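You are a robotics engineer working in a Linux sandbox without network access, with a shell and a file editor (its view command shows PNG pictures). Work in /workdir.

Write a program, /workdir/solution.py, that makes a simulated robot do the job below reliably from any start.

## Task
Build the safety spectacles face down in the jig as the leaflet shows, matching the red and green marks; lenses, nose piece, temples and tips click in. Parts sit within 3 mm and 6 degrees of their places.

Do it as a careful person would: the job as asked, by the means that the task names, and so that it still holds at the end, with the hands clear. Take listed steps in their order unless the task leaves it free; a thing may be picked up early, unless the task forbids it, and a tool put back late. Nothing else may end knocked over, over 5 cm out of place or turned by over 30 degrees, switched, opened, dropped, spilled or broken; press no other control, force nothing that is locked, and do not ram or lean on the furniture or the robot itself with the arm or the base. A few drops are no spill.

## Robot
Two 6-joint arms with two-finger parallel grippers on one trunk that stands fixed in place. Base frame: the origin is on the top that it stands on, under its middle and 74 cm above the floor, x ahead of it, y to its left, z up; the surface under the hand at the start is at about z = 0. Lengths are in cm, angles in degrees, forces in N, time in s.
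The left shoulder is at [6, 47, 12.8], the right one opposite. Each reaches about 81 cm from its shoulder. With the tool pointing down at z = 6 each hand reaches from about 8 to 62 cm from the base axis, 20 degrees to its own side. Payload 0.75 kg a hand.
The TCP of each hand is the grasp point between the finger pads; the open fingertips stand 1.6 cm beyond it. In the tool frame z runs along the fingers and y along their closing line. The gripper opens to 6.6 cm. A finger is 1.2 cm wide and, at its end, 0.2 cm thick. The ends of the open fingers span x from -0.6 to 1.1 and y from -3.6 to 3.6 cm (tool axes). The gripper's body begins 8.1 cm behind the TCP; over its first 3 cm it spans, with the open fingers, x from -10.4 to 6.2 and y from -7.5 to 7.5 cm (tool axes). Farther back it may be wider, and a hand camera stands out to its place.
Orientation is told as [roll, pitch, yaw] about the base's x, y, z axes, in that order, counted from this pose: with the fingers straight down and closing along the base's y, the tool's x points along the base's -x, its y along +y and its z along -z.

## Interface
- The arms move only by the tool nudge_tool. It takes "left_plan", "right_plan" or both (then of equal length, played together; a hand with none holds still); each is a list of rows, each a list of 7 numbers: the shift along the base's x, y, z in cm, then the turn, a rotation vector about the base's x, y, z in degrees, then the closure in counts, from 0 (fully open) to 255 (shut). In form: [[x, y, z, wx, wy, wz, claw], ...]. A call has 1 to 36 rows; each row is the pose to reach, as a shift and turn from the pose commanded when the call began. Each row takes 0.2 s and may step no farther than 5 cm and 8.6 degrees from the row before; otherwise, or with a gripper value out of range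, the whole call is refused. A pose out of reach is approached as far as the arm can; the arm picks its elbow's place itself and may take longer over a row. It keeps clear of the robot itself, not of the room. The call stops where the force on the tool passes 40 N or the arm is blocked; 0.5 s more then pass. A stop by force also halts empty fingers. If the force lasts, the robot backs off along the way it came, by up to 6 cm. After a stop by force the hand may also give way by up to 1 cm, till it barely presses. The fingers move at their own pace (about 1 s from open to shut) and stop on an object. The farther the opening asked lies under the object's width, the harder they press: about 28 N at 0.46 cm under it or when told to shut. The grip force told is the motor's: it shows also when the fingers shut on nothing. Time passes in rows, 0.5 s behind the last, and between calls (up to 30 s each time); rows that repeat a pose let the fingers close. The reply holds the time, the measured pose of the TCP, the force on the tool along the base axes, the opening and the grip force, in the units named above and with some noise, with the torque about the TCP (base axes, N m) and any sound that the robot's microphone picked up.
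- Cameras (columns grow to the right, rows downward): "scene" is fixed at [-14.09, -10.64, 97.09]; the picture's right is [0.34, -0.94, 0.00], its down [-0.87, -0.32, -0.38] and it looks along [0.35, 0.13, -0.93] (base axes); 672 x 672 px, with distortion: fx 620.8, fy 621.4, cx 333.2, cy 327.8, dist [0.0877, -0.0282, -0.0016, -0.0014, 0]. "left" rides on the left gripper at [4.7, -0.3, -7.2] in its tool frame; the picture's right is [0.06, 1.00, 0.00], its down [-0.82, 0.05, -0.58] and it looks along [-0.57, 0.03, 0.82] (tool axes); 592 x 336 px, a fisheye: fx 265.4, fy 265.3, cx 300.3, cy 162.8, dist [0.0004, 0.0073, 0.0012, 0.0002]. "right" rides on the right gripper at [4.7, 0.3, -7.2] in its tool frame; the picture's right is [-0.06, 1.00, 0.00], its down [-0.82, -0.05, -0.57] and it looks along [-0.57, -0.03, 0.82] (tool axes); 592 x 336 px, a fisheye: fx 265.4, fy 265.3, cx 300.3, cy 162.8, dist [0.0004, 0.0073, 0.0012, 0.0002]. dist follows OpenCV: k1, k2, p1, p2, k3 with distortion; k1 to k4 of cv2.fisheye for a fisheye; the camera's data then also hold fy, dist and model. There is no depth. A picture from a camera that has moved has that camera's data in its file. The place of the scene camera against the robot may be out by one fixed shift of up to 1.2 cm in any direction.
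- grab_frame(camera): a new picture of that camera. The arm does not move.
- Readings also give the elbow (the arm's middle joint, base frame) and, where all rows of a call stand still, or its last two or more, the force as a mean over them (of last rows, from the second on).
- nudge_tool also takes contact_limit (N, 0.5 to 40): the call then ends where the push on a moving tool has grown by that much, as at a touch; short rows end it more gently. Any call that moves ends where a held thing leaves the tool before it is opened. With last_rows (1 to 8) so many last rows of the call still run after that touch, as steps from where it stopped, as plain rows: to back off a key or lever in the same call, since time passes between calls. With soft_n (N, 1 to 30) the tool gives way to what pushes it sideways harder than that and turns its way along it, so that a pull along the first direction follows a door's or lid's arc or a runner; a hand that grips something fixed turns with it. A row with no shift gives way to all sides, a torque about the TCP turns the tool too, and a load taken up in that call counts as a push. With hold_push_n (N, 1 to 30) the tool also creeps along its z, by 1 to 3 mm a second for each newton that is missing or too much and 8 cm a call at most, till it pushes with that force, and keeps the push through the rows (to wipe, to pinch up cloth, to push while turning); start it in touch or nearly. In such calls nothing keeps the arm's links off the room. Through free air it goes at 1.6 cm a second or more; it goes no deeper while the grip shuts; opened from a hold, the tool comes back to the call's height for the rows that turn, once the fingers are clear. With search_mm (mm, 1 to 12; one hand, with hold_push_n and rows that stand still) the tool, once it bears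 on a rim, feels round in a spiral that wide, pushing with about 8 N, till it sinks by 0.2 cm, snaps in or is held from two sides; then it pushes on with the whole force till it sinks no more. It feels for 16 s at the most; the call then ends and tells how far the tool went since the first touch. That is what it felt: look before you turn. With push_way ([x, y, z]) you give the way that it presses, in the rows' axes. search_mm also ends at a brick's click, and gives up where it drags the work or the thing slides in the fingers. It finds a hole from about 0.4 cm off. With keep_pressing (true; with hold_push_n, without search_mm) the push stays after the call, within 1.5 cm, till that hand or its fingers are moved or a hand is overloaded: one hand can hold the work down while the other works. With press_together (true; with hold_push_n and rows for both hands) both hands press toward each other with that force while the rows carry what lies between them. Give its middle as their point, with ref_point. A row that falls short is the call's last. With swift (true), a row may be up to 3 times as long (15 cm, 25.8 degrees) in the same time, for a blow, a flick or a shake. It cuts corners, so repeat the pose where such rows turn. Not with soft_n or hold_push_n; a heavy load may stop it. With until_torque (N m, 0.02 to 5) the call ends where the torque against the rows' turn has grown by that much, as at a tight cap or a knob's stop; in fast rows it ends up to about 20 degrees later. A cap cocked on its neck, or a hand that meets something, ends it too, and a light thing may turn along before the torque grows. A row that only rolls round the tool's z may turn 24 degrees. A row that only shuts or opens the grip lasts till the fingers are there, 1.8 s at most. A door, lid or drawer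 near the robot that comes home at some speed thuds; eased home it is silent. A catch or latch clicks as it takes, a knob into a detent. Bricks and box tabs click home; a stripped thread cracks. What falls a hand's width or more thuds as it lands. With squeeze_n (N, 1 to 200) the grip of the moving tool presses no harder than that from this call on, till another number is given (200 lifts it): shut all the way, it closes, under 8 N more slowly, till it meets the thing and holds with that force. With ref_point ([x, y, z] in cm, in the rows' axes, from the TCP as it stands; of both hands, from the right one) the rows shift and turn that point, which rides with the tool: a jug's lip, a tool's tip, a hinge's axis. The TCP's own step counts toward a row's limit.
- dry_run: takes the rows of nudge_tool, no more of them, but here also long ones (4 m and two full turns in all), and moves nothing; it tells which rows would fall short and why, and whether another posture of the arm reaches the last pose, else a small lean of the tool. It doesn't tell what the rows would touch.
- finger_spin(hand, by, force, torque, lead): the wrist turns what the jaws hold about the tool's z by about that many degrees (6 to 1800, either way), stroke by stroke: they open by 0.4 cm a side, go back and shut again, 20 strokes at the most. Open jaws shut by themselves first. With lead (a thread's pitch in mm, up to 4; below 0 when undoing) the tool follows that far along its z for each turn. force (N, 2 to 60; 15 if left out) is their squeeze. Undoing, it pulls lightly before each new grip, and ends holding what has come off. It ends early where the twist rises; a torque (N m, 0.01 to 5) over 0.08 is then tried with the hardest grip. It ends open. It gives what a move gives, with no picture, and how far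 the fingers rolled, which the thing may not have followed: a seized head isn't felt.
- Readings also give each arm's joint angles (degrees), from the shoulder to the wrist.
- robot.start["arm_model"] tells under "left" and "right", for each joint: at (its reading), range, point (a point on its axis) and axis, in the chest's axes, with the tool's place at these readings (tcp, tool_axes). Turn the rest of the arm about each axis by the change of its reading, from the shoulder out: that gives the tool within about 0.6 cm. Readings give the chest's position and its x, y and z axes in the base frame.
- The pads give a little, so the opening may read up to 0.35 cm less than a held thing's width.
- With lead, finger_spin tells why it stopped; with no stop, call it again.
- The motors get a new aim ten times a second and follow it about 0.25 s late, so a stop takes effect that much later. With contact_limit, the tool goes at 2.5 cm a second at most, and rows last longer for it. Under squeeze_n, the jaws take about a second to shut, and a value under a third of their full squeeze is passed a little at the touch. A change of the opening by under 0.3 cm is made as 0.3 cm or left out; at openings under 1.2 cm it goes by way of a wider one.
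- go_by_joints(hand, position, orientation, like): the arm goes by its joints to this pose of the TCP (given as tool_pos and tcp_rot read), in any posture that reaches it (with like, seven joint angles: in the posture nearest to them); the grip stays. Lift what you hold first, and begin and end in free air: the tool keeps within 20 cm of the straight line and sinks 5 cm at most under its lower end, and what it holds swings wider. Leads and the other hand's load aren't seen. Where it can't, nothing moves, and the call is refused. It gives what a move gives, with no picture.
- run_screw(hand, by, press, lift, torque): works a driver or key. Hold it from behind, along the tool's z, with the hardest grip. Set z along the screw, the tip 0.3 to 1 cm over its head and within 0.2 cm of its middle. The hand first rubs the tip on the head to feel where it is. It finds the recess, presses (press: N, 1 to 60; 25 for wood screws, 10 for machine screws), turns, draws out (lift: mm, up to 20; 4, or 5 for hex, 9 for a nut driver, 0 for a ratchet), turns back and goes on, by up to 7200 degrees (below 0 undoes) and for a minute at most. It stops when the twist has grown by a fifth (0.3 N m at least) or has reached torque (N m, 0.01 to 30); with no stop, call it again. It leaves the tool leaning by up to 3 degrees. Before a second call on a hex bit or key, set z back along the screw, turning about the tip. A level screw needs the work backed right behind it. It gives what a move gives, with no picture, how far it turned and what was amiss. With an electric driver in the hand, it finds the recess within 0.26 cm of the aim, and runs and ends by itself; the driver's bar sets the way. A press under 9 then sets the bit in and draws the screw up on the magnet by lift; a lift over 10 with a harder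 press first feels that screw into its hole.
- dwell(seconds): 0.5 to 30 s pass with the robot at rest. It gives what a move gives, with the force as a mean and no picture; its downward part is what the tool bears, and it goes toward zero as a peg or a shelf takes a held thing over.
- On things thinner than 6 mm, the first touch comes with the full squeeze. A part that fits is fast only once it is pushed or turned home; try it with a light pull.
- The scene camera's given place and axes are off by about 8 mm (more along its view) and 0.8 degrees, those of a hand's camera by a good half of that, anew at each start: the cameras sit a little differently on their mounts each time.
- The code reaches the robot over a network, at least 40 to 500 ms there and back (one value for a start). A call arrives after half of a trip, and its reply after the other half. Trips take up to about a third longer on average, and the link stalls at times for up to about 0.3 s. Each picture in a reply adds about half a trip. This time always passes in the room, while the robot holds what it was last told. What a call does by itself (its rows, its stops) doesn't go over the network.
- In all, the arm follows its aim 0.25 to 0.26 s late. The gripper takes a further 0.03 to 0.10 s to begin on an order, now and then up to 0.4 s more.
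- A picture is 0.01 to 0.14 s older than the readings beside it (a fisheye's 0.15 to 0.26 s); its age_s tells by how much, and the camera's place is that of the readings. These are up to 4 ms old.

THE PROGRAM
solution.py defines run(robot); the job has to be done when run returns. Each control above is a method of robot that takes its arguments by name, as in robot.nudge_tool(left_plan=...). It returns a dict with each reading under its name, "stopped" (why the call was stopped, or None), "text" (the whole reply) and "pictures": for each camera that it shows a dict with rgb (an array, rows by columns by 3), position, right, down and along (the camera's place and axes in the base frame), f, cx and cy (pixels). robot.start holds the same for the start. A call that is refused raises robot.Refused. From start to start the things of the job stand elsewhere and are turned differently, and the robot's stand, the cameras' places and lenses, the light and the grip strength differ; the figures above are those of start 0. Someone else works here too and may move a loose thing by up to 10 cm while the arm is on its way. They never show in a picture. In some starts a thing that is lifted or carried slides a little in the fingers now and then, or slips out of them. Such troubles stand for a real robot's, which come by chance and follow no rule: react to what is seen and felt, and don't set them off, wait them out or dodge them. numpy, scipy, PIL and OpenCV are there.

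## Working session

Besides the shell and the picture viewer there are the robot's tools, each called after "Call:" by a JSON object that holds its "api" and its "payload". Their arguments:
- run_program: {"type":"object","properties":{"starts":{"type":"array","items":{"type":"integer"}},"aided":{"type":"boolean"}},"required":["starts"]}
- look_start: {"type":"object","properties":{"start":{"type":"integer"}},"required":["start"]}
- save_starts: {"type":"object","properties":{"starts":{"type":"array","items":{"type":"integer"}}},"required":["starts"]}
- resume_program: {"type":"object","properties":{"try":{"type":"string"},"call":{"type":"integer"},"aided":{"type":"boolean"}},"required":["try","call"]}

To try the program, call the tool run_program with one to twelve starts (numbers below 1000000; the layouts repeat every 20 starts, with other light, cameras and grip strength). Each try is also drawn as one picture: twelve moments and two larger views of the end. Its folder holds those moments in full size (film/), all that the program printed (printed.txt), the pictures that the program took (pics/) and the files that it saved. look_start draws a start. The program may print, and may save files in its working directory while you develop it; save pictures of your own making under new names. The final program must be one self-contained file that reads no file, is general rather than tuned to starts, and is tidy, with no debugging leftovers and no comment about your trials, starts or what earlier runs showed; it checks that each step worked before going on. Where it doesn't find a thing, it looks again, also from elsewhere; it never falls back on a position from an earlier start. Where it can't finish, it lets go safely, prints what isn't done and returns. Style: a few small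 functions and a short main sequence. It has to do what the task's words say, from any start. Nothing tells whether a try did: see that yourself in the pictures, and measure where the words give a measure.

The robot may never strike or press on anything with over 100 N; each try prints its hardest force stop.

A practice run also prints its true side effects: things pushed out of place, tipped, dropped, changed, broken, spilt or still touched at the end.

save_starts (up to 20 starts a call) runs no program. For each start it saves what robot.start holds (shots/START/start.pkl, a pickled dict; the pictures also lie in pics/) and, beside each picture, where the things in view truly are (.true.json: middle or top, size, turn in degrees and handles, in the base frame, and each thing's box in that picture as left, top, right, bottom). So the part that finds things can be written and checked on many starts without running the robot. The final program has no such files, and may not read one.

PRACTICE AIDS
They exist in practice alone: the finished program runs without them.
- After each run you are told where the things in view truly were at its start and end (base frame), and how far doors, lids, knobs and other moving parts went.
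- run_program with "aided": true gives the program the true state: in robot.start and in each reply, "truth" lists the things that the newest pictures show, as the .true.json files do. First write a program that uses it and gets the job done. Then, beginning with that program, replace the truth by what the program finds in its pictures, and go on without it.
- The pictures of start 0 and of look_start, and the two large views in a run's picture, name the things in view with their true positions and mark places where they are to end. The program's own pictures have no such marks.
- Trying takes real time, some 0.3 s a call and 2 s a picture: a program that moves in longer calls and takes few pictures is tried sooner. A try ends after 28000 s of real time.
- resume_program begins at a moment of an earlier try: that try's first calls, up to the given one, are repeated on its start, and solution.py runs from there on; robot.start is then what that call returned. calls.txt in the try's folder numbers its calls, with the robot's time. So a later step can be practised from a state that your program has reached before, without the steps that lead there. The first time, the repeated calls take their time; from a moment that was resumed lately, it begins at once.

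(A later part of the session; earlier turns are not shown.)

```bash
cd /workdir; cat src/4_world.py src/5_find.py
```

```text
# ---------------------------------------------------------------- where things are

class Body:
    """Something with a pose T; its error is a twist in the base frame, held at `slot` in the world's state."""

    def __init__(self, world, name, T, shape=None):
        self.name, self.T, self.shape = name, T, shape
        self.slot = slice(len(world.cov), len(world.cov) + 6)
        self.base = None  # what it rides on
        self.tracked = True  # whether pictures are searched for its edges
        self.match = None  # the share of its edges that the last picture bore out
        world.cov = np.pad(world.cov, (0, 6))
        world.bodies.append(self)

    def correct(self, twist):
        self.T = screw(twist) @ self.T

    def solids(self):
        return [(self.shape, self.T)] if self.shape else []


class World:
    def __init__(self, reading):
        self.reading, self.bodies, self.cov = reading, [], np.zeros((0, 0))
        self.random = np.random.default_rng(0)
        self.clicked = False  # whether a click has been heard since work on the present part began

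    def riders(self, body):
        """The body and all that moves with it."""
        return [body] + [r for b in self.bodies if b.base is body for r in self.riders(b)]

    def put(self, body, base, T):
        """Starts the body anew at pose T, as well known as its base."""
        body.base, body.T = base, T
        self.cov[body.slot] = self.cov[base.slot]
        self.cov[:, body.slot] = self.cov[:, base.slot]
        return body

    def loosen(self, body, shift, turn, about=None):
        """Admits that the body may have moved by about so much (cm, degrees) in the frame `about`, or its own."""
        spread = np.r_[np.broadcast_to(shift, 3), np.radians(np.broadcast_to(turn, 3))]
        effect = np.zeros((len(self.cov), 6))
        for rider in self.riders(body):
            effect[rider.slot] = adjoint(body.T if about is None else about) * spread
        self.cov += effect @ effect.T

    def move(self, body, step, cause=None, effect=None):
        """Moves the body and its riders; `effect` tells how the error of `cause` shows in that step."""
        change = np.eye(len(self.cov))
        for rider in self.riders(body):
            rider.T = step @ rider.T
            change[rider.slot, rider.slot] = adjoint(step)
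            if cause:
                change[rider.slot, cause.slot] = effect
        self.cov = change @ self.cov @ change.T

    def scene(self):
        return [solid for body in self.bodies for solid in body.solids()]

    def obstacles(self, *but):
        apart = [rider for body in but for rider in self.riders(body)]
        return Bulk([solid for body in self.bodies if body not in apart for solid in body.solids()])

    def sight(self, view, camera, body):
        """The body's visible edge samples, with how they move in the picture with the state; None if too few."""
        parts = [(apply(T, edges[0]), *edges[1:]) for shape, T in body.solids()
                 for edges in [view.edges(shape, T, self.scene(), camera.T)]]
        if sum(len(p[0]) for p in parts) < 8:
            return None
        points, across, change, weight = map(np.concatenate, zip(*parts))
        to_camera = inv(camera.T)
        pixels = view.project(apply(to_camera, points))
        pull = np.array([((view.project(apply(to_camera, points + d)) - pixels) * across).sum(1)
                         for d in np.eye(3) * 1e-4]).T * 1e4
        slope = np.zeros((len(points), len(self.cov)))
        slope[:, body.slot] = np.c_[pull, np.cross(points, pull)]
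        slope[:, camera.slot] -= slope[:, body.slot]
        return points, pixels, across, change, weight, slope

    def spread(self, slope):
        """How many pixels the less certain samples may be off."""
        return np.percentile(np.einsum('ni,ni->n', slope @ self.cov, slope), 80) ** .5

    def posterior(self, slope, weight):
        return np.linalg.solve(np.eye(len(self.cov)) + self.cov @ (slope.T * weight) @ slope, self.cov)

    def correct(self, errors):
        for body in self.bodies:
            body.correct(errors[body.slot])

    def search(self, view, camera, body):
        """Draws poses for a body whose place in the picture is too uncertain to follow its edges, and heeds the best."""
        points, pixels, across, change, weight, slope = self.sight(view, camera, body)
        few = self.random.permutation(len(points))[:150]
        pick = np.eye(len(self.cov))[body.slot] - np.eye(len(self.cov))[camera.slot]
        prior = pick @ self.cov @ pick.T
        middle, blur = points.mean(0), np.clip(self.spread(slope) / 4, 2, 8)
        twists = self.random.multivariate_normal(np.zeros(6), prior * 1.5, 4000, check_valid='ignore')
        for _ in range(4):
            turns = Rotation.from_rotvec(twists[:, 3:]).as_matrix()
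            moved = (points[few] - middle) @ turns.transpose(0, 2, 1) + (
                middle + twists[:, :3] + np.cross(twists[:, 3:], middle))[:, None]
            score = view.contrast(view.project(apply(inv(camera.T), moved)), across[few], change[few], blur)
            best = twists[np.argsort(-score)[:25]]
            scatter = .3 * np.cov(best.T) + prior * (blur / self.spread(slope) / 2) ** 2
            twists = np.repeat(best, 40, 0) + self.random.multivariate_normal(np.zeros(6), scatter, 1000, check_valid='ignore')
            blur = max(2, blur * .65)
        weight = np.full(len(points), 2 / len(points))
        self.cov = self.posterior(slope, weight)
        self.correct(self.cov @ (slope.T * weight) @ slope[:, body.slot] @ best[0])

    def fit(self, view, camera, bodies):
        """Corrects all poses by how the edges of these bodies lie in the picture."""
        for body in bodies:
            body.match = None
        for body in bodies:
            sight = self.sight(view, camera, body)
            if sight and self.spread(sight[-1]) > 5:
                self.search(view, camera, body)
        total, reach = np.zeros(len(self.cov)), {}
        for narrowing in (1, .6, .3, 0):
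            rows = []
            for body in bodies:
                if sight := self.sight(view, camera, body):
                    _, pixels, across, change, weight, slope = sight
                    wide = max(2, narrowing * reach.setdefault(body, np.clip(2 + 2.5 * self.spread(slope), 3, 12)))
                    miss, clear = view.locate(pixels, across, change, wide)
                    body.match = np.average((abs(miss) < 1) & (clear > 0), weights=weight)
                    belief = 1 if narrowing else np.clip((body.match - .4) / .3, 0, 1)
                    rows.append((slope, miss, weight * clear * belief, np.full(len(miss), wide / 4)))
            if not rows:
                return
            slope, miss, weight, scale = map(np.concatenate, zip(*rows))
            step = np.zeros(len(total))
            for softening in (3, 1.5, 1):
                trust = weight / (1 + ((miss - slope @ step) / scale / softening) ** 2)
                cov = self.posterior(slope, trust)
                step = cov @ (slope.T * trust) @ (miss + slope @ total) - total
            self.correct(step)
            total += step
        self.cov = (cov + cov.T) / 2

    def remember(self):
        return self.cov.copy(), [dict(vars(body)) for body in self.bodies]

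    def recall(self, memory):
        self.cov = memory[0].copy()
        for body, state in zip(self.bodies, memory[1]):
            vars(body).update(state)

    def observe(self, view, camera, bodies, doubts):
        """Fits the picture. Where a body in doubt is not borne out, it tries again with that body loosened."""
        before = self.remember()
        self.fit(view, camera, bodies)
        for body, looseness in doubts:
            if body.match is not None and body.match < .72:
                first, match = self.remember(), body.match
                self.recall(before)
                self.loosen(body, *looseness)
                loosened = self.remember()
                self.fit(view, camera, bodies)
                if (body.match or 0) > max(.65, match + .15):
                    before = loosened
                else:
                    self.recall(first)



# ---------------------------------------------------------------- loose parts

RANGES = {  # of the features, once a picture is balanced on the table's mat
    'blue': ((0, -1, .22), (6, .1, 2)), 'amber': ((4.3, .05, -3), (6, 1, -.45)), 'orange': ((4.2, .2, -2), (6, 1, -.3)),
    'grey': ((0, -.26, -.25), (5.15, .12, .22)), 'clear': ((4.9, -.42, -.12), (5.75, .05, .18)),
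    'red': ((4.3, .3, -.4), (6, 2, .4)), 'green': ((4.4, -2, -1), (6, -.2, .1))}
ALIKE = {'blue': ['blue'], 'amber': ['amber', 'orange'], 'orange': ['amber', 'orange', 'red'],
         'grey': ['grey', 'finger', 'post', 'pin', 'hole'], 'clear': ['clear', 'metal', 'post', 'pin']}
OTHER = {'red': 'green', 'green': 'red'}


def balanced(view, label):
    """The picture's features, with the mat brought to its usual looks, and where it shows just what the labels say."""
    looks, plain = features(view.rgb), np.zeros(label.shape, bool)
    for region in (label == k for k in np.nonzero(np.bincount(label.ravel()) > 1500)[0]):
        off = looks[region] - np.median(looks[region], 0)
        tint = norm(off[:, 1:])
        plain[region] = (tint < np.clip(2.2 * np.median(tint), .02, .15)) & (abs(off[:, 0]) < .45)
    mat = looks[(label == 0) & (looks[..., 1] < -.3)]
    return looks + LOOKS[0] - (np.median(mat, 0) if len(mat) else LOOKS[0]), plain


class Sighting:
    """What a picture says about a lost part: for it where its colour shows unaccounted for, against it where all is plain."""

    def __init__(self, world, view, camera, part):
        self.view, self.camera, self.eye, material = view, camera, camera.T, part.kind.material
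        self.memory = world.remember()
        pixels = np.indices(view.size // 2).T * 2 + .5
        depth, label = (a.reshape(pixels.shape[:2]).repeat(2, 0).repeat(2, 1)
                        for a in view.cast(world.scene(), camera.T, pixels.reshape(-1, 2)))
        alike = np.isin(label // 2, [MATERIALS.index(m) for m in ALIKE[material] + ['print']]) | (depth > 150)
        if material in ('grey', 'clear'):  # so are shaded sides, and borders where colours mix
            alike |= (label % 2 == 1) | (label != np.roll(label, (1, 1), (0, 1)))
        alike = binary_dilation(alike, iterations=2)
        looks, plain = balanced(view, label)
        shown = {name: cv2.inRange(looks, *limits) > 0 for name, limits in RANGES.items()}
        own = binary_opening(shown[material] & ~alike & ~plain, np.ones((2, 2)))
        marked, foreign = (shown[part.colour], shown[OTHER[part.colour]]) if part.kind in (LENS, TEMPLE) else (False, False)
        inside, self.patches = np.zeros_like(own), []
        count, blobs = cv2.connectedComponents(np.uint8(binary_dilation(own, iterations=9 if part.kind in (LENS, TEMPLE) else 2)))
        for blob in (own & (blobs == k) for k in range(1, count)):
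            pixels, far = np.argwhere(blob)[:, ::-1], np.median(depth[blob]) - .7
            hull = cv2.fillConvexPoly(np.uint8(blob), cv2.convexHull(pixels), 1) > 0
            inside |= hull & (part.kind in (LENS, TEMPLE))
            place, size = apply(self.eye, far * view.rays(pixels.mean(0)[None])[0]), len(pixels) * (far / view.f[0]) ** 2 / part.kind.area
            mistaken = (hull & foreign & ~plain).sum() > 4 * (hull & marked).sum() + len(pixels) / 100
            if .1 < size < 4 and (abs(place - (26, 0, 0)) < (32, 56, 6)).all() and not mistaken:
                self.patches.append((place, abs(np.log(size))))
        evidence = np.select([own, alike & shown[material], plain, binary_erosion(inside, iterations=3) & foreign,
                              binary_dilation(inside)], [1, 0, -1, -25, .7], -.4)
        self.maps = np.dstack([evidence, (inside & marked) - .2, depth.clip(0, 200)]).astype(np.float32)

    def places(self, near, within):
        """Where patches of the part's colour lie, those of a likely size and near that place first."""
        ranked = sorted(self.patches, key=lambda patch: patch[1] + 3 * norm(patch[0] - near) / within)
        return [place for place, _ in ranked if norm(place - near) < within]


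class Window:
    """A sighting redrawn as a coarse pinhole picture about a place, for trying outlines on."""

    def __init__(self, sighting, part, place):
        eye, cell = sighting.eye, (part.kind.area / 250) ** .5
        self.line = place - eye[:3, 3]
        self.side, self.f = int((4 * part.radius + 4) / cell), norm(self.line) / cell
        self.from_base = inv(pose_from_axes(eye[:3, 3], Rotation.align_vectors([(0, 0, 1)], [self.line])[0].as_matrix()))
        rays = np.dstack([(np.indices((self.side,) * 2).T + .5 - self.side / 2) / self.f, np.ones((self.side,) * 2)])
        pixels = sighting.view.project(rays @ (self.from_base @ eye)[:3, :3])
        blurred = cv2.GaussianBlur(sighting.maps, (0, 0), .3 * sighting.view.f[0] / self.f)
        maps = cv2.remap(blurred, np.float32(pixels), None, cv2.INTER_LINEAR) * sighting.view.shows(pixels)[..., None]
        self.evidence, self.marked, self.depth = maps.reshape(-1, 3).T
        self.depth /= norm(rays).ravel()

    def cells(self, poses, points):
        """For each pose the cells that the points fall in; negative for points behind or in a known thing."""
        x, y, z = np.float32(self.from_base[:3] @ poses).swapaxes(0, 1) @ np.float32([*points.T, np.ones(len(points))])
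        column, row = (np.int32(a * np.float32(self.f) / z + self.side / 2).clip(1, self.side - 1) for a in (x, y))
        cells = row * self.side + column
        return np.where(self.depth[cells] > z - .2, cells, -cells)

    def support(self, poses, points, evidence):
        """For each pose: the evidence in the cells that the points cover, and how many those are."""
        cells = np.sort(self.cells(poses, points))
        fresh = np.diff(cells, prepend=0) != 0
        return (np.where(cells > 0, evidence[cells], np.float32(-.2)) * fresh).sum(1), fresh.sum(1)


def recognise(part, sightings, place, random):
    """The poses near that place in which the part's outline is best borne out, each with how well.

    Many poses are drawn where the pictures agree on the part's colour, and the best are improved by ever smaller steps.
    A step holds a turn, a shift, and a small shift of its own for each picture.
    """
    points, materials = part.model.fill()
    middle, marks = points.mean(0), np.isin(materials, [MATERIALS.index(m) for m in SIDES])
    points, windows = points - middle, [Window(sighting, part, place) for sighting in sightings]

    def rate(turns, shifts):
        poses, total, area = np.tile(np.eye(4), (len(turns), 1, 1)), 0, 0
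        poses[:, :3, :3] = turns.as_matrix()
        for window, own in zip(windows, shifts[:, 1:].swapaxes(0, 1)):
            poses[:, :3, 3] = shifts[:, 0] + own
            support, count = window.support(poses, points, window.evidence)
            facing = (poses[:, :3, 2] @ window.line < 0) | (part.kind is not LENS)
            total += support + 4 * facing * window.support(poses, points[marks], window.marked)[0] - count * norm(own) ** 2
            area += count
        return total + area * (.03 * poses[:, 2, 2] - .03 * (shifts[:, 0, 2] - place[2])), total / area

    seeds = place * (1, 1, 0) + random.uniform((-1, -1, 0), (1, 1, 1.4), (400000, 3)) * (part.radius + 3)
    likely = sum(np.where(cells > 0, w.evidence[cells], -.5) for w in windows for cells in w.cells(np.eye(4)[None], seeds))
    turns, shifts = Rotation.random(6000, random), np.zeros((6000, len(windows) + 1, 3))
    shifts[:, 0] = random.choice(seeds[np.argsort(-likely.clip(None, .6 * len(windows)))[:300]], (6000, 2)).mean(1)
    shifts[:, 0] -= turns.apply(random.choice(points, 6000)) * random.uniform(0, .6, (6000, 1))
    best = np.argsort(-rate(turns, shifts)[0])[:120]
    scale = np.array([(points.var(0).sum() - points.var(0) + .3) ** -.5, .4 + .3 * points.std(0), *[(.15,) * 3] * len(windows)])
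    for size in .35 * .87 ** np.arange(15):
        turns, shifts, each = turns[best], shifts[best], np.repeat(np.arange(len(best)), 16)
        steps = random.normal(0, size * scale, (len(each), *scale.shape))
        steps[:, 1] = turns[each].apply(steps[:, 1])
        scores = rate(turns[each] * Rotation.from_rotvec(steps[:, 0]), shifts[each] + steps[:, 1:])[0]
        steps = steps[np.argsort(-scores.reshape(-1, 16))[:, :4] + np.arange(0, len(each), 16)[:, None]].mean(1)
        turns, shifts = turns * Rotation.from_rotvec(steps[:, 0]), shifts + steps[:, 1:]
        scores, shares = rate(turns, shifts)
        best = np.argsort(-scores)
        twins = np.tril(abs(turns[best].as_quat() @ turns[best].as_quat().T) > .99, -1).sum(1)
        best = best[twins <= 10 * size][:int(.85 * len(best)) + 1]
    return [(pose_from_axes(shifts[k, 0], turns[k].as_matrix().T) @ pose(-middle), shares[k])
            for k in best[:5] if shares[k] > .1 and scores[k] > .75 * scores.max()]
```

```bash
cd /workdir; cat src/6_arm.py src/7_cell.py
```

```text
# ---------------------------------------------------------------- arms

JOINTS = [0, 1, 3, 4, 5, 6]
UPPER_ARM, FOREARM, HAND, REACH = np.array([5.95, 0, 30]), 30., 20., 59.
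LIMITS = np.radians([(-150, 150), (-95, 69), (15, 165), (-150, 150), (12, 120), (-168, 168)]).T
SLACK = np.array([.12, .9, .3, .25, .25, .25])  # degrees that a joint lets its aim run ahead before it follows
PAD = np.array([.33, 0, 1.7])  # the middle of the fingertips' ends in the tool frame
FULL_WIDTH = 6.6


def hold(point, turn=(0, 0, 0)):
    """The tool's pose with its fingertips at that point."""
    return pose(point, turn) @ DOWN @ pose(-PAD)


def backed(T, share=1.):
    """The tool's pose on its way to a grip or from it."""
    return raised(T @ pose((0, 0, -2.5 * share)), 1.5 * share)


class JointOffsets(Body):
    """True less told joint angles, in radians."""

    def __init__(self, world, name):
        super().__init__(world, name, None)
        self.angles = np.zeros(6)

    def correct(self, errors):
        self.angles = self.angles + errors


class Arm(Body):
    """An arm's geometry with its gripper and camera; T is the tool's true pose."""

    def __init__(self, start, world, side):
        model = start['arm_model'][side]
        self.world, self.side = world, side
        self.shoulder = np.add(model['point'][1], start['chest position'])
        self.signs = np.where([1, 0, 0, 1, 0, 1], np.sign(model['axis'][0][2]), 1)
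        self.fingers, self.gripper = {s: finger_shape(s) for s in (1, -1)}, gripper_shape()
        self.housing = Bulk([(self.gripper, np.eye(4))])
        self.read(start)
        self.offsets = JointOffsets(world, side + ' joints')
        super().__init__(world, side + ' hand', self.told)
        effect = np.zeros((len(world.cov), 6))
        effect[self.offsets.slot], effect[self.slot] = np.eye(6), self.twists(self.angles)
        effect *= np.radians([.8, .8, 1, 2.5, 2, 2.5])
        world.cov += effect @ effect.T
        world.loosen(self, .1, .2)
        eye = View(start['pictures'][side]).T
        self.camera = world.put(Body(world, side + ' camera', eye), self, eye)
        world.loosen(self.camera, (.32, .32, .8), .45)

    def read(self, reply):
        self.told = pose(reply[self.side + '_tool_pos'], reply[self.side + '_tcp_rot']) @ DOWN
        self.angles = np.radians(reply[self.side + '_joint angles'])[JOINTS]
        self.width = reply[self.side + '_grip_width']
        self.force = np.array(reply[self.side + '_contact_force'])

    def links(self, angles):
        """The frame after each joint, with the number of the axis that it turns about."""
        T = np.eye(4)
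        for offset, axis, angle in zip((self.shoulder, 0, UPPER_ARM, (0, 0, FOREARM), 0, 0), (2, 1, 1, 2, 1, 2),
                                       angles * self.signs):
            link, i, j = np.eye(4), (axis + 1) % 3, (axis + 2) % 3
            link[:3, 3], link[[i, i, j, j], [i, j, i, j]] = offset, (np.cos(angle), -np.sin(angle), np.sin(angle), np.cos(angle))
            T = T @ link
            yield T, axis

    def tool(self, angles):
        return list(self.links(angles))[-1][0] @ pose((0, 0, HAND))

    def twists(self, angles):
        return np.transpose([adjoint(T)[:, 3 + axis] for T, axis in self.links(angles)]) * self.signs

    def jacobian(self):
        """Shift and turn of the tool, in cm and degrees, for a degree of each joint."""
        twists = adjoint(pose(-self.told[:3, 3])) @ self.twists(self.angles)
        return np.vstack([np.radians(twists[:3]), twists[3:]])

    def posture(self, T, spare=0.):
        """The told joint angles that put the tool truly at T; None if that is out of reach or too near the mast."""
        wrist = apply(T, (0, 0, -HAND)) - self.shoulder
        upper, span, out = norm(UPPER_ARM), norm(wrist), norm(wrist[:2])
        nearest = self.shoulder[:2] + wrist[:2] * np.clip(-self.shoulder[:2] @ wrist[:2] / out ** 2, 0, 1)
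        if not 16 < span < upper + FOREARM or out < 10 or norm(nearest) < 8:
            return None
        crook, swing = np.arctan2(UPPER_ARM[0], UPPER_ARM[2]), np.arctan2(wrist[1], wrist[0])
        lean = np.arctan2(out, wrist[2]) - np.arccos((upper ** 2 + span ** 2 - FOREARM ** 2) / (2 * upper * span)) - crook
        bend = np.arccos((span ** 2 - upper ** 2 - FOREARM ** 2) / (2 * upper * FOREARM)) + crook
        turn = Rotation.from_euler('ZY', (swing, lean + bend)).inv() * Rotation.from_matrix(T[:3, :3])
        angles = np.r_[swing, lean, bend, turn.as_euler('ZYZ')] * self.signs - self.offsets.angles
        span = np.sqrt(upper ** 2 + FOREARM ** 2 + 2 * upper * FOREARM * np.cos(angles[2] - crook))
        inside = (angles > LIMITS[0] + spare / 20) & (angles < LIMITS[1] - spare / 20)
        return angles if inside.all() and span < REACH - spare else None

    def follow(self):
        """Carries the hand, and what rides on it, on to the latest reading."""
        told, angles = self.told, self.angles
        self.read(self.world.reading)
        before, after = (self.tool(q + self.offsets.angles) @ inv(self.tool(q)) @ T
                         for T, q in ((told, angles), (self.told, self.angles)))
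        step = after @ inv(before)
        self.world.move(self, step, self.offsets, self.twists(self.angles + self.offsets.angles)
                        - adjoint(step) @ self.twists(angles + self.offsets.angles))
        way = gap(self.told, told)
        far = min(1, norm(way[:3]) / 15 + norm(way[3:]) / 45) ** .5
        self.world.loosen(self, .012 + .08 * far, .05 + .15 * far)

    def jaws(self, width):
        return [(shape, pose((0, s * width / 2, 0))) for s, shape in self.fingers.items()]

    def solids(self):
        return [(shape, self.T @ T) for shape, T in self.jaws(self.width)] + [(self.gripper, self.T)]

    def load(self):
        return [body for body in self.world.riders(self) if body.shape]

    def bulk(self, width):
        """The gripper at that opening with what it holds, in the tool frame."""
        return Bulk(self.jaws(width) + [(self.gripper, np.eye(4))] + [(b.shape, inv(self.T) @ b.T) for b in self.load()])

    def clears(self, obstacles, T, width):
        return obstacles.room(self.housing, T, 1) > .8 and obstacles.room(Bulk(self.jaws(width)), T, .1) > .03

    def strain(self, *poses):
        """How awkward the worst of these poses is for the arm."""
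        postures = [self.posture(T, 1) for T in poses]
        return max(np.inf if q is None else 1.5 + abs(q) @ (0, 0, -.8, .3, 0, .5) for q in postures)

    def route(self, goal):
        """Postures that lead to the goal clear of things: ways grow from both ends, mostly upward, till two of them join."""
        obstacles, bulk, random = self.world.obstacles(self), self.bulk(self.width), self.world.random
        ends = [(T, obstacles.room(bulk, T, 2.5) - .15) for T in (self.T, goal)]

        def leg(a, b):
            return np.linspace(a, b, int(norm((b - a) * (28, 28, 24, 17, 17, 17))) + 2)

        def clear(a, b):
            return all(obstacles.room(bulk, T, 2.6) > min(margin, *(room + margin * norm(gap(T, E)[:3]) / 16 for E, room in ends))
                       for T in (self.tool(q + self.offsets.angles) for q in random.permutation(leg(a, b))))

        def straightened(stops):
            k = next((k for k in range(len(stops) - 1, 1, -1) if clear(stops[0], stops[k])), 1)
            return [leg(stops[0], stops[k])] + (straightened(stops[k:]) if k < len(stops) - 1 else [])

        ways = [[self.angles]], [[self.posture(goal)]]
        expect(ways[1][0][0] is not None, f'the {self.side} hand does not reach there')
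        for k, margin in enumerate(2.5 * .998 ** np.arange(1000)):
            way, other = (side[random.integers(len(side))] for side in (ways[k % 2], ways[1 - k % 2]))
            if k:
                T, size = self.tool(way[-1] + self.offsets.angles), random.uniform(.2, min(2, .8 + k / 60))
                shift, turn = random.normal((0, 0, 5), 2) * size, random.normal(0, 4, 3) * size
                way = way + [self.posture(pose(shift) @ T @ pose((0, 0, -2 * size), turn))]
                if way[-1] is None or not clear(*way[-2:]):
                    continue
                ways[k % 2].append(way)
            if clear(way[-1], other[-1]):
                return np.vstack(straightened((way + other[::-1])[::(1, -1)[k % 2]]))
        raise Trouble(f'no clear way for the {self.side} hand')


class Hand(Arm):
    """Moves an arm and looks through its camera."""

    def __init__(self, robot, world, side):
        super().__init__(robot.start, world, side)
        self.robot, self.claw, self.parked = robot, 0, False
        self.lag = np.zeros(6)  # how far each joint's aim is ahead within its slack
        self.lead = np.zeros(3)  # how far the aim has run ahead since the tool last stood free

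    def listen(self, reply):
        self.world.clicked |= any(word in str(reply.get('heard')) for word in ('snap', 'click'))
        return reply

    def look(self, *watched):
        """Takes a picture; what a hand holds and the watched parts may turn out to have shifted."""
        view = View(self.listen(self.robot.grab_frame(camera=self.side))['pictures'][self.side])
        self.follow()
        bodies = [body for body in self.world.bodies if body.shape and body.tracked]
        doubts = [(body, ((.25 * k, .03, .25 * k), (1, 7 * k, 1), body.base.T @ pose(PAD)))
                  for body in bodies if isinstance(body.base, Hand) for k in (1, 3)]
        self.world.observe(view, self.camera, bodies, doubts + [(body, (.25, 2.5)) for body in watched])
        return view

    def play(self, rows, **options):
        """Runs rows of shift and turn from the present aim, and notes how far the tool now lags behind it."""
        told, lag = self.told, self.jacobian() @ self.lag
        plan = [[*map(float, row), self.claw] for row in rows]
        reply = self.world.reading = self.listen(self.robot.nudge_tool(**{self.side + '_plan': plan}, **options))
        self.follow()
        short = np.array(rows[-1]) - gap(self.told, told)
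        self.lag = np.clip(np.linalg.lstsq(self.jacobian(), lag + short, rcond=1e-3)[0], -SLACK, SLACK)
        self.lead = self.lead + short[:3]
        self.stopped, self.parked = reply['stopped'], False
        if self.stopped:
            self.lag, self.lead = np.zeros(6), np.zeros(3)
            expect('left the tool' not in self.stopped, 'it slipped out of the fingers')

    def shift(self, way):
        """Moves the aim by a shift and a turn."""
        way = np.r_[way, np.zeros(6 - len(way))]
        rows = int(max(norm(way[:3]) / 2, norm(way[3:]) / 6)) + 1
        self.play([way * k / rows for k in range(1, min(rows, 36) + 1)])

    def grip(self, width):
        """Opens or shuts the fingers to that width."""
        self.claw = int(np.clip(255 * (1 - width / FULL_WIDTH), 0, 255))
        self.play([np.zeros(6)] * 4)

    def step(self, goal):
        """Moves towards a pose, taking up the slack of the joints that have to turn back."""
        jacobian, way = self.jacobian(), gap(goal, self.T)
        turns = np.linalg.lstsq(jacobian, way, rcond=1e-3)[0]
        wanted = SLACK * np.clip(turns / (.08 + .05 * SLACK), -1, 1)
        self.shift(way + jacobian @ np.where((wanted - self.lag) * turns > 0, wanted - self.lag, 0))

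    def go(self, goal, within=.4, tries=10):
        """Brings the tool straight to a pose, till the fingertips lie within that of their place along each axis."""
        self.lead = np.zeros(3)
        for _ in range(tries):
            if abs(apply(goal, PAD) - apply(self.T, PAD)).max() < within and norm(gap(goal, self.T)[3:]) < 1 + 3 * within:
                return True
            self.step(goal)
            if self.stopped or self.force[2] > 11 or norm(self.force) > 20:
                self.relax()
                break
        return False

    def sink(self, body, goal, pace, push, give=3., care=0):
        """Lowers the tool without turning it and steers the body that rides on it to the goal's place.

        With care it goes slower while it is off to a side. It ends at a click, once it pushes that much harder,
        is pushed aside hard, or once the aim has run ahead by `give`.
        """
        limit, lead = max(self.force[2], 1) + push, self.lead[2]
        while (way := goal[:3, 3] - body.T[:3, 3])[2] < -.03 and not self.world.clicked:
            off = norm(way[:2]) + 1e-9
            self.shift([*way[:2] * np.clip(.04 / off, .5, 1), -np.clip(-way[2] - care * off, .05, pace)])
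            if self.stopped or self.force[2] > limit or norm(self.force[:2]) > 22 or lead - self.lead[2] > give:
                break

    def feel(self):
        """Lets the robot feel round for the hole under what it holds, and push it in."""
        self.play([np.zeros(6)] * 5, hold_push_n=15, push_way=[0, 0, -1], search_mm=2.5)

    def relax(self):
        """Takes back what the aim has run ahead, so that the tool presses no more."""
        self.shift(-self.lead)

    def lift(self, height):
        start = self.T
        for up in np.linspace(.7, height, int(height / 1.2) + 1):
            self.step(raised(start, up))

    def withdraw(self):
        start = self.T
        for share in (.2, .5, 1):
            self.step(backed(start, share))

    def travel(self, goal, within=.6):
        """Takes the tool to a pose by a clear way."""
        poses = [self.tool(q) for q in self.route(goal)]
        for k in range(0, len(poses) - 1, 24):
            self.play([gap(T, poses[k]) for T in poses[k + 1:k + 25]])
            expect(not self.stopped, f'the {self.side} hand was stopped: {self.stopped}')
        self.go(goal, within, tries=4)


# ---------------------------------------------------------------- the cell

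# A pinch closes along the y of its frame, the fingertips `depth` beyond its origin. It serves best at `pitch`; with none, it
# only serves to lay the part down elsewhere.
Pinch = namedtuple('Pinch', 'origin turn width depth cost pitch', defaults=[None])
# A part's outline usually has about that `area`; on a table it rests at one of its `rolls`. At `mouth` over its seat it first
# meets what takes it. If it has `play`, it drops into place from that far aside and from under `low`; if not, it is held
# till it clicks.
Kind = namedtuple('Kind', 'material area rolls mouth play low pinches')
ALONG_X, ALONG_Y, ALONG_Z = (0, 0, 90), (0, 0, 0), (90, 0, 0)
FRAME = Kind('blue', 18, (0,), .6, .25, .85, (
    Pinch((BRIDGE_X, 0, .3), ALONG_X, 1.26, .1, 0, -12), *(Pinch((0, 3.3 * s, .3), ALONG_X, 4.8, .1, 4, -12) for s in (1, -1))))
LENS = Kind('amber', 15, (0,), .25, .2, 1.1, (Pinch((0, 0, .3), ALONG_X, 3.89, .05, 0, -15),))
NOSE = Kind('grey', 4, (0,), .52, 0, 0, (
    Pinch((.15, 0, .5), ALONG_Y, 1.52, .2, 0, -10), Pinch((.1, 0, .19), ALONG_Z, 1.42, .35, 2),
    *(Pinch((.2, .22 * s, .22), (45 * s, 0, 0), 1.72, .3, 2) for s in (1, -1)),
    *(Pinch((-.91, .85 * s, .4), ALONG_X, 2.97, .35, 6) for s in (1, -1))))
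TEMPLE = Kind('blue', 5, (90, -90), .82, 0, 0, (
    Pinch((0, 0, 3.6), ALONG_Y, .39, .6, 0, -35), Pinch((0, 0, 3.4), ALONG_X, .88, .35, 1, -40),
    Pinch((0, 0, 4.8), ALONG_X, .88, .35, 3, -40), Pinch((0, 0, 7.5), ALONG_X, .72, .35, 9, -40)))
SHIELD = Kind('clear', 8, (90, -90), 10.45, .4, 7.5, (
    Pinch((-1.38, 0, .85), ALONG_X, 4.02, .35, 0, -40), Pinch((0, 0, 1.2), ALONG_Y, .78, .4, 4, -35),
    Pinch((-1.25, 0, 1.8), ALONG_Z, 3.6, .35, 4)))
TIP = Kind('orange', 4, (90, -90), 1.66, 0, 0, (
    Pinch((0, 0, 1.2), ALONG_X, 1.01, .35, 0, -50), Pinch((0, 0, 1.2), ALONG_Y, .61, .5, 4, -50),
    Pinch((-1.11, 0, 3.78), (-40, 0, 90), .98, .35, 4)))


class Part(Body):
    """A part of the spectacles, which belongs at `place` on `home`. Its shape is None while it has to be found."""

    def __init__(self, world, name, kind, model, home, place):
        super().__init__(world, name, np.eye(4))
        self.kind, self.model, self.home, self.place = kind, model, home, place
        self.colour, self.radius = name.split()[0], norm(np.ptp(model.wire, axis=0)) / 2
        self.clicked, self.misses, self.rolls = False, 0, kind.rolls

    def seat(self, offset=(0, 0, 0)):
        return self.home.T @ pose(np.add(self.place, offset))

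    def height(self):
        return (inv(self.seat()) @ self.T)[2, 3]

    def mouth(self):
        """How high over its seat the held part first meets what takes it; with a lens, the fingers may do so before."""
        if self.kind is not LENS:
            return self.kind.mouth
        return max(self.kind.mouth, .4 - apply(inv(self.T) @ self.base.T, Bulk(self.base.jaws(0)).wire)[:, 2].min())

    def near_seat(self, aside, above, turn):
        way = gap(inv(self.seat()) @ self.T, np.eye(4))
        return bool(self.shape) and norm(way[:2]) < aside and abs(way[2]) < above and norm(way[3:]) < turn

    def supports(self):
        """The parts that it is built on."""
        return [*self.home.supports(), self.home] if isinstance(self.home, Part) else []

    def seen(self):
        return (self.match or 0) > (.35 if self.kind is SHIELD else .5)

    def done(self):
        if self.kind is FRAME or self.kind is SHIELD:
            return not isinstance(self.base, Hand) and self.near_seat(*((.25, .17, 2.5) if self.kind is FRAME else (.3, .3, 9)))
        return self.clicked


class Cell:
    """The robot's two hands, the bench and the parts, these in the order in which they go in."""

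    def __init__(self, robot):
        self.robot, self.world, self.parts = robot, World(robot.start), []
        world = self.world
        self.hands = [Hand(robot, world, side) for side in ('left', 'right')]
        self.overhead = Body(world, 'scene camera', View(robot.start['pictures']['scene']).T)
        world.loosen(self.overhead, (.7, .7, 1.3), .6)
        Body(world, 'stand', np.eye(4), stand_shape()).tracked = False
        self.bench = Body(world, 'bench', pose((26, 0, 0)), bench_shape())
        world.loosen(self.bench, (6, 9, .1), (.05, .05, 1))
        self.leaflet = Body(world, 'leaflet', np.eye(4))
        frame = self.frame = self.add('frame', FRAME, frame_shape(), self.bench, (0, 0, 3.01),
                                      (-3.5, 25.02, 2.4), (.4, .3, .03), (.5, .5, 2))
        for colour, side in SIDES.items():
            self.add(colour + ' lens', LENS, lens_shape(colour), frame, (0, RIM_Y * side, .29), (6, 25.02 + 5 * side, 2.6))
        self.add('nose piece', NOSE, nose_shape(), frame, (BRIDGE_X, 0, .59), (-3, -30.02, 1.43))
        temples = {side: self.add(colour + ' temple', TEMPLE, temple_shape(colour), frame, (SOCKET_X, SOCKET_Y * side, .28),
                                  (4.97, -20.02 + 2.5 * side, .6), .03, (.5, 1, 1)) for colour, side in reversed(SIDES.items())}
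        for colour, side in reversed(SIDES.items()):
            self.add(colour + ' side shield', SHIELD, shield_shape(), temples[side], (0, 0, .8),
                     (-2.5, -20.02 + 2.5 * side, 1.43), .02, (.5, .5, 2))
        for colour, side in SIDES.items():
            self.add(colour + ' side ear tip', TIP, tip_shape(), temples[side], (0, 0, 9.59),
                     (5.03, -30.02 - 2.5 * side, 1.43), .03, (1, 3, 2))

    def add(self, name, kind, model, home, place, holder, *play):
        """A part is first looked for at its holder in the tray; where that leaves it little play, by its edges."""
        part = self.world.put(Part(self.world, name, kind, model, home, place), self.bench, self.bench.T @ pose(holder))
        if play:
            part.shape = model
            self.world.loosen(part, *play)
        self.parts.append(part)
        return part

    def settle(self):
        """Finds the bench and the leaflet in the start's pictures."""
        world, leaflet = self.world, self.leaflet
        views = [(View(self.robot.start['pictures'][name]), camera)
                 for name, camera in (('scene', self.overhead), *((h.side, h.camera) for h in self.hands))]
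        for (view, camera), fingers in zip(views, ([], *([h] for h in self.hands))):
            world.fit(view, camera, fingers + [self.bench])
        world.put(leaflet, self.bench, self.bench.T @ pose((16, -6, 0))).shape = leaflet_shape()
        known = world.remember()
        world.loosen(leaflet, (3, 6, .2), (.3, 1, 12))
        for view, camera in views:
            world.fit(view, camera, [leaflet])
        found = leaflet.T
        world.recall(known)
        leaflet.T, leaflet.tracked = found, False

    def nudged(self):
        """Admits that the frame may have shifted between its pins."""
        self.world.loosen(self.frame, (.04, .04, .005), (.03, .05, .3))

    def level(self):
        """A frame that is between the pins lies flat on the jig."""
        world, frame = self.world, self.frame
        x, y, *_, yaw = gap(frame.T, frame.seat())
        world.move(frame, pose((x, y, 0)) @ frame.seat() @ pose(turn=(0, 0, yaw)) @ inv(frame.T))
        for part in world.riders(frame):
            world.loosen(world.put(part, part.base, part.T), .02, .1 if part is frame else 1)
        self.nudged()

    def park(self, hand):
        if not hand.parked:
            side = np.sign(hand.shoulder[1])
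            hand.travel(hold((27, 44 * side, 24), (0, 0, -20 * side)), 2)
            hand.parked = True

    def use(self, hand):
        """Clears the bench for this hand."""
        for other in self.hands:
            if other is not hand:
                self.park(other)
        return hand

    def face(self, hand, target, distance, tilt, earlier):
        """Brings the hand's camera to see a point, across the lines of sight from the earlier places; False if it cannot."""
        eye, lines = (inv(hand.T) @ hand.camera.T)[:3, 3], [(place - target) / norm(place - target) for place in earlier]
        obstacles, bulk, choices = self.world.obstacles(hand), hand.bulk(FULL_WIDTH), []
        for yaw, pitch, far in product(range(0, 360, 20), range(-45, 16, 15), (distance, distance + 4, distance + 8)):
            T = pose(target, (0, pitch, yaw)) @ DOWN @ pose(-eye - far * np.array([-.37, 0, .93]))
            angles, sight = hand.posture(T, .5), (apply(T, eye) - target) / far
            if angles is not None and all(norm(sight - line) > .5 for line in lines) and (room := obstacles.room(bulk, T, 2.5)) > 1.8:
                hidden = 1.5 - obstacles.distance(target + np.linspace(2.5, far, 30)[:, None] * sight, 1.5)
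                alike = sum((sight[:2] @ line[:2]) ** 2 for line in lines)
                choices.append((norm(angles - hand.angles) / 2 + abs(pitch - tilt) / 30 + far / 5 + hidden + 8 * alike - room, T))
        if choices:
            hand.travel(min(choices, key=lambda choice: choice[0])[1], 1.2)
            if hand.width < FULL_WIDTH - .5:
                hand.grip(FULL_WIDTH)
        return bool(choices)

    def helpers(self, hand, target):
        """The other hand, if it can watch this one's work from the side."""
        return [other for other in self.hands if other is not hand and self.face(other, target, 17, -30, [hand.camera.T[:3, 3]])]

    def sighting(self, part, target, distance, earlier=()):
        """What the nearer hand sees of a part at a point, first from above, then from the side; None if it cannot look."""
        hand = self.use(min(self.hands, key=lambda h: norm(h.shoulder - target) + 6 * h.parked))
        if self.face(hand, target, distance, -30 * bool(earlier), [sighting.eye[:3, 3] for sighting in earlier]):
            return Sighting(self.world, hand.look(), hand.camera, part)

    def leads(self, part):
        """Places where a lost part may be: where it was, and what the scene camera and the hands show of its colour."""
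        last = np.append(part.T[:2, 3], np.clip(part.T[2, 3], 1, 3))
        if part.kind is not NOSE or part.base is not self.bench:
            yield last
        for hand in self.hands:
            self.park(hand)
        view = View(self.robot.grab_frame(camera='scene')['pictures']['scene'])
        self.world.fit(view, self.overhead, [self.bench])
        yield from Sighting(self.world, view, self.overhead, part).places(last, 100)[:3]
        stations = [np.array((x, y, 1.)) for x in (9, 25, 40) for y in (-38, -14, 10, 34)]
        for station in sorted(stations, key=lambda station: norm(station - last)):
            if sighting := self.sighting(part, station, 28):
                yield from sighting.places(station, 16)[:2]

    def examine(self, part, place):
        """Looks at a place from three or four sides; if the part is made out there, it is known from then on."""
        sightings = []
        while len(sightings) < 4 and (sighting := self.sighting(part, place, 11 + 2.2 * part.radius, sightings)):
            sightings.append(sighting)
            near = sighting.places(place, 6 + part.radius)
            if len(sightings) < 3 and not near:
                return False
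            place = near[0] if len(sightings) == 1 else place
            if len(sightings) > 2 and self.make_out(part, sightings, place):
                return True
        return len(sightings) == 2 and self.make_out(part, sightings, place)

    def make_out(self, part, sightings, place):
        """Of the poses in which the part's outline fits, takes the one in which its edges do so best, if any."""
        now = self.world.remember()
        trials = [(share / 2 + match, memory) for T, share in recognise(part, sightings, place, self.world.random)
                  for match, memory in [self.trial(part, T, sightings, place)] if match > .5]
        self.world.recall(max(trials, key=lambda trial: trial[0], default=(0, now))[1])
        return bool(trials)

    def trial(self, part, T, sightings, place):
        """Lays the part on the edges in one sighting after another; tells how well that went, and the world as it then is."""
        world, matches = self.world, []
        for sighting in sightings:
            world.recall(sighting.memory)
            world.move(part, T @ inv(part.T))
            world.put(part, self.bench, T).shape = part.model
            world.loosen(part, (.12, .12, .1), 3, pose_from_axes(place, sighting.eye[:3, :3].T))
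            world.fit(sighting.view, sighting.camera, [part])
            T, matches = part.T, matches + [part.match or 0]
        sunk = -world.obstacles(part, self.leaflet).distance(apply(T, part.model.wire), 0)
        world.move(part, pose((0, 0, sunk)))
        world.loosen(part, .1, 2)
        return np.mean(matches) - max(0, sunk - .3), world.remember()

    def find(self, part):
        expect(any(self.examine(part, place) for place in self.leads(part)), 'it is nowhere to be seen')
```

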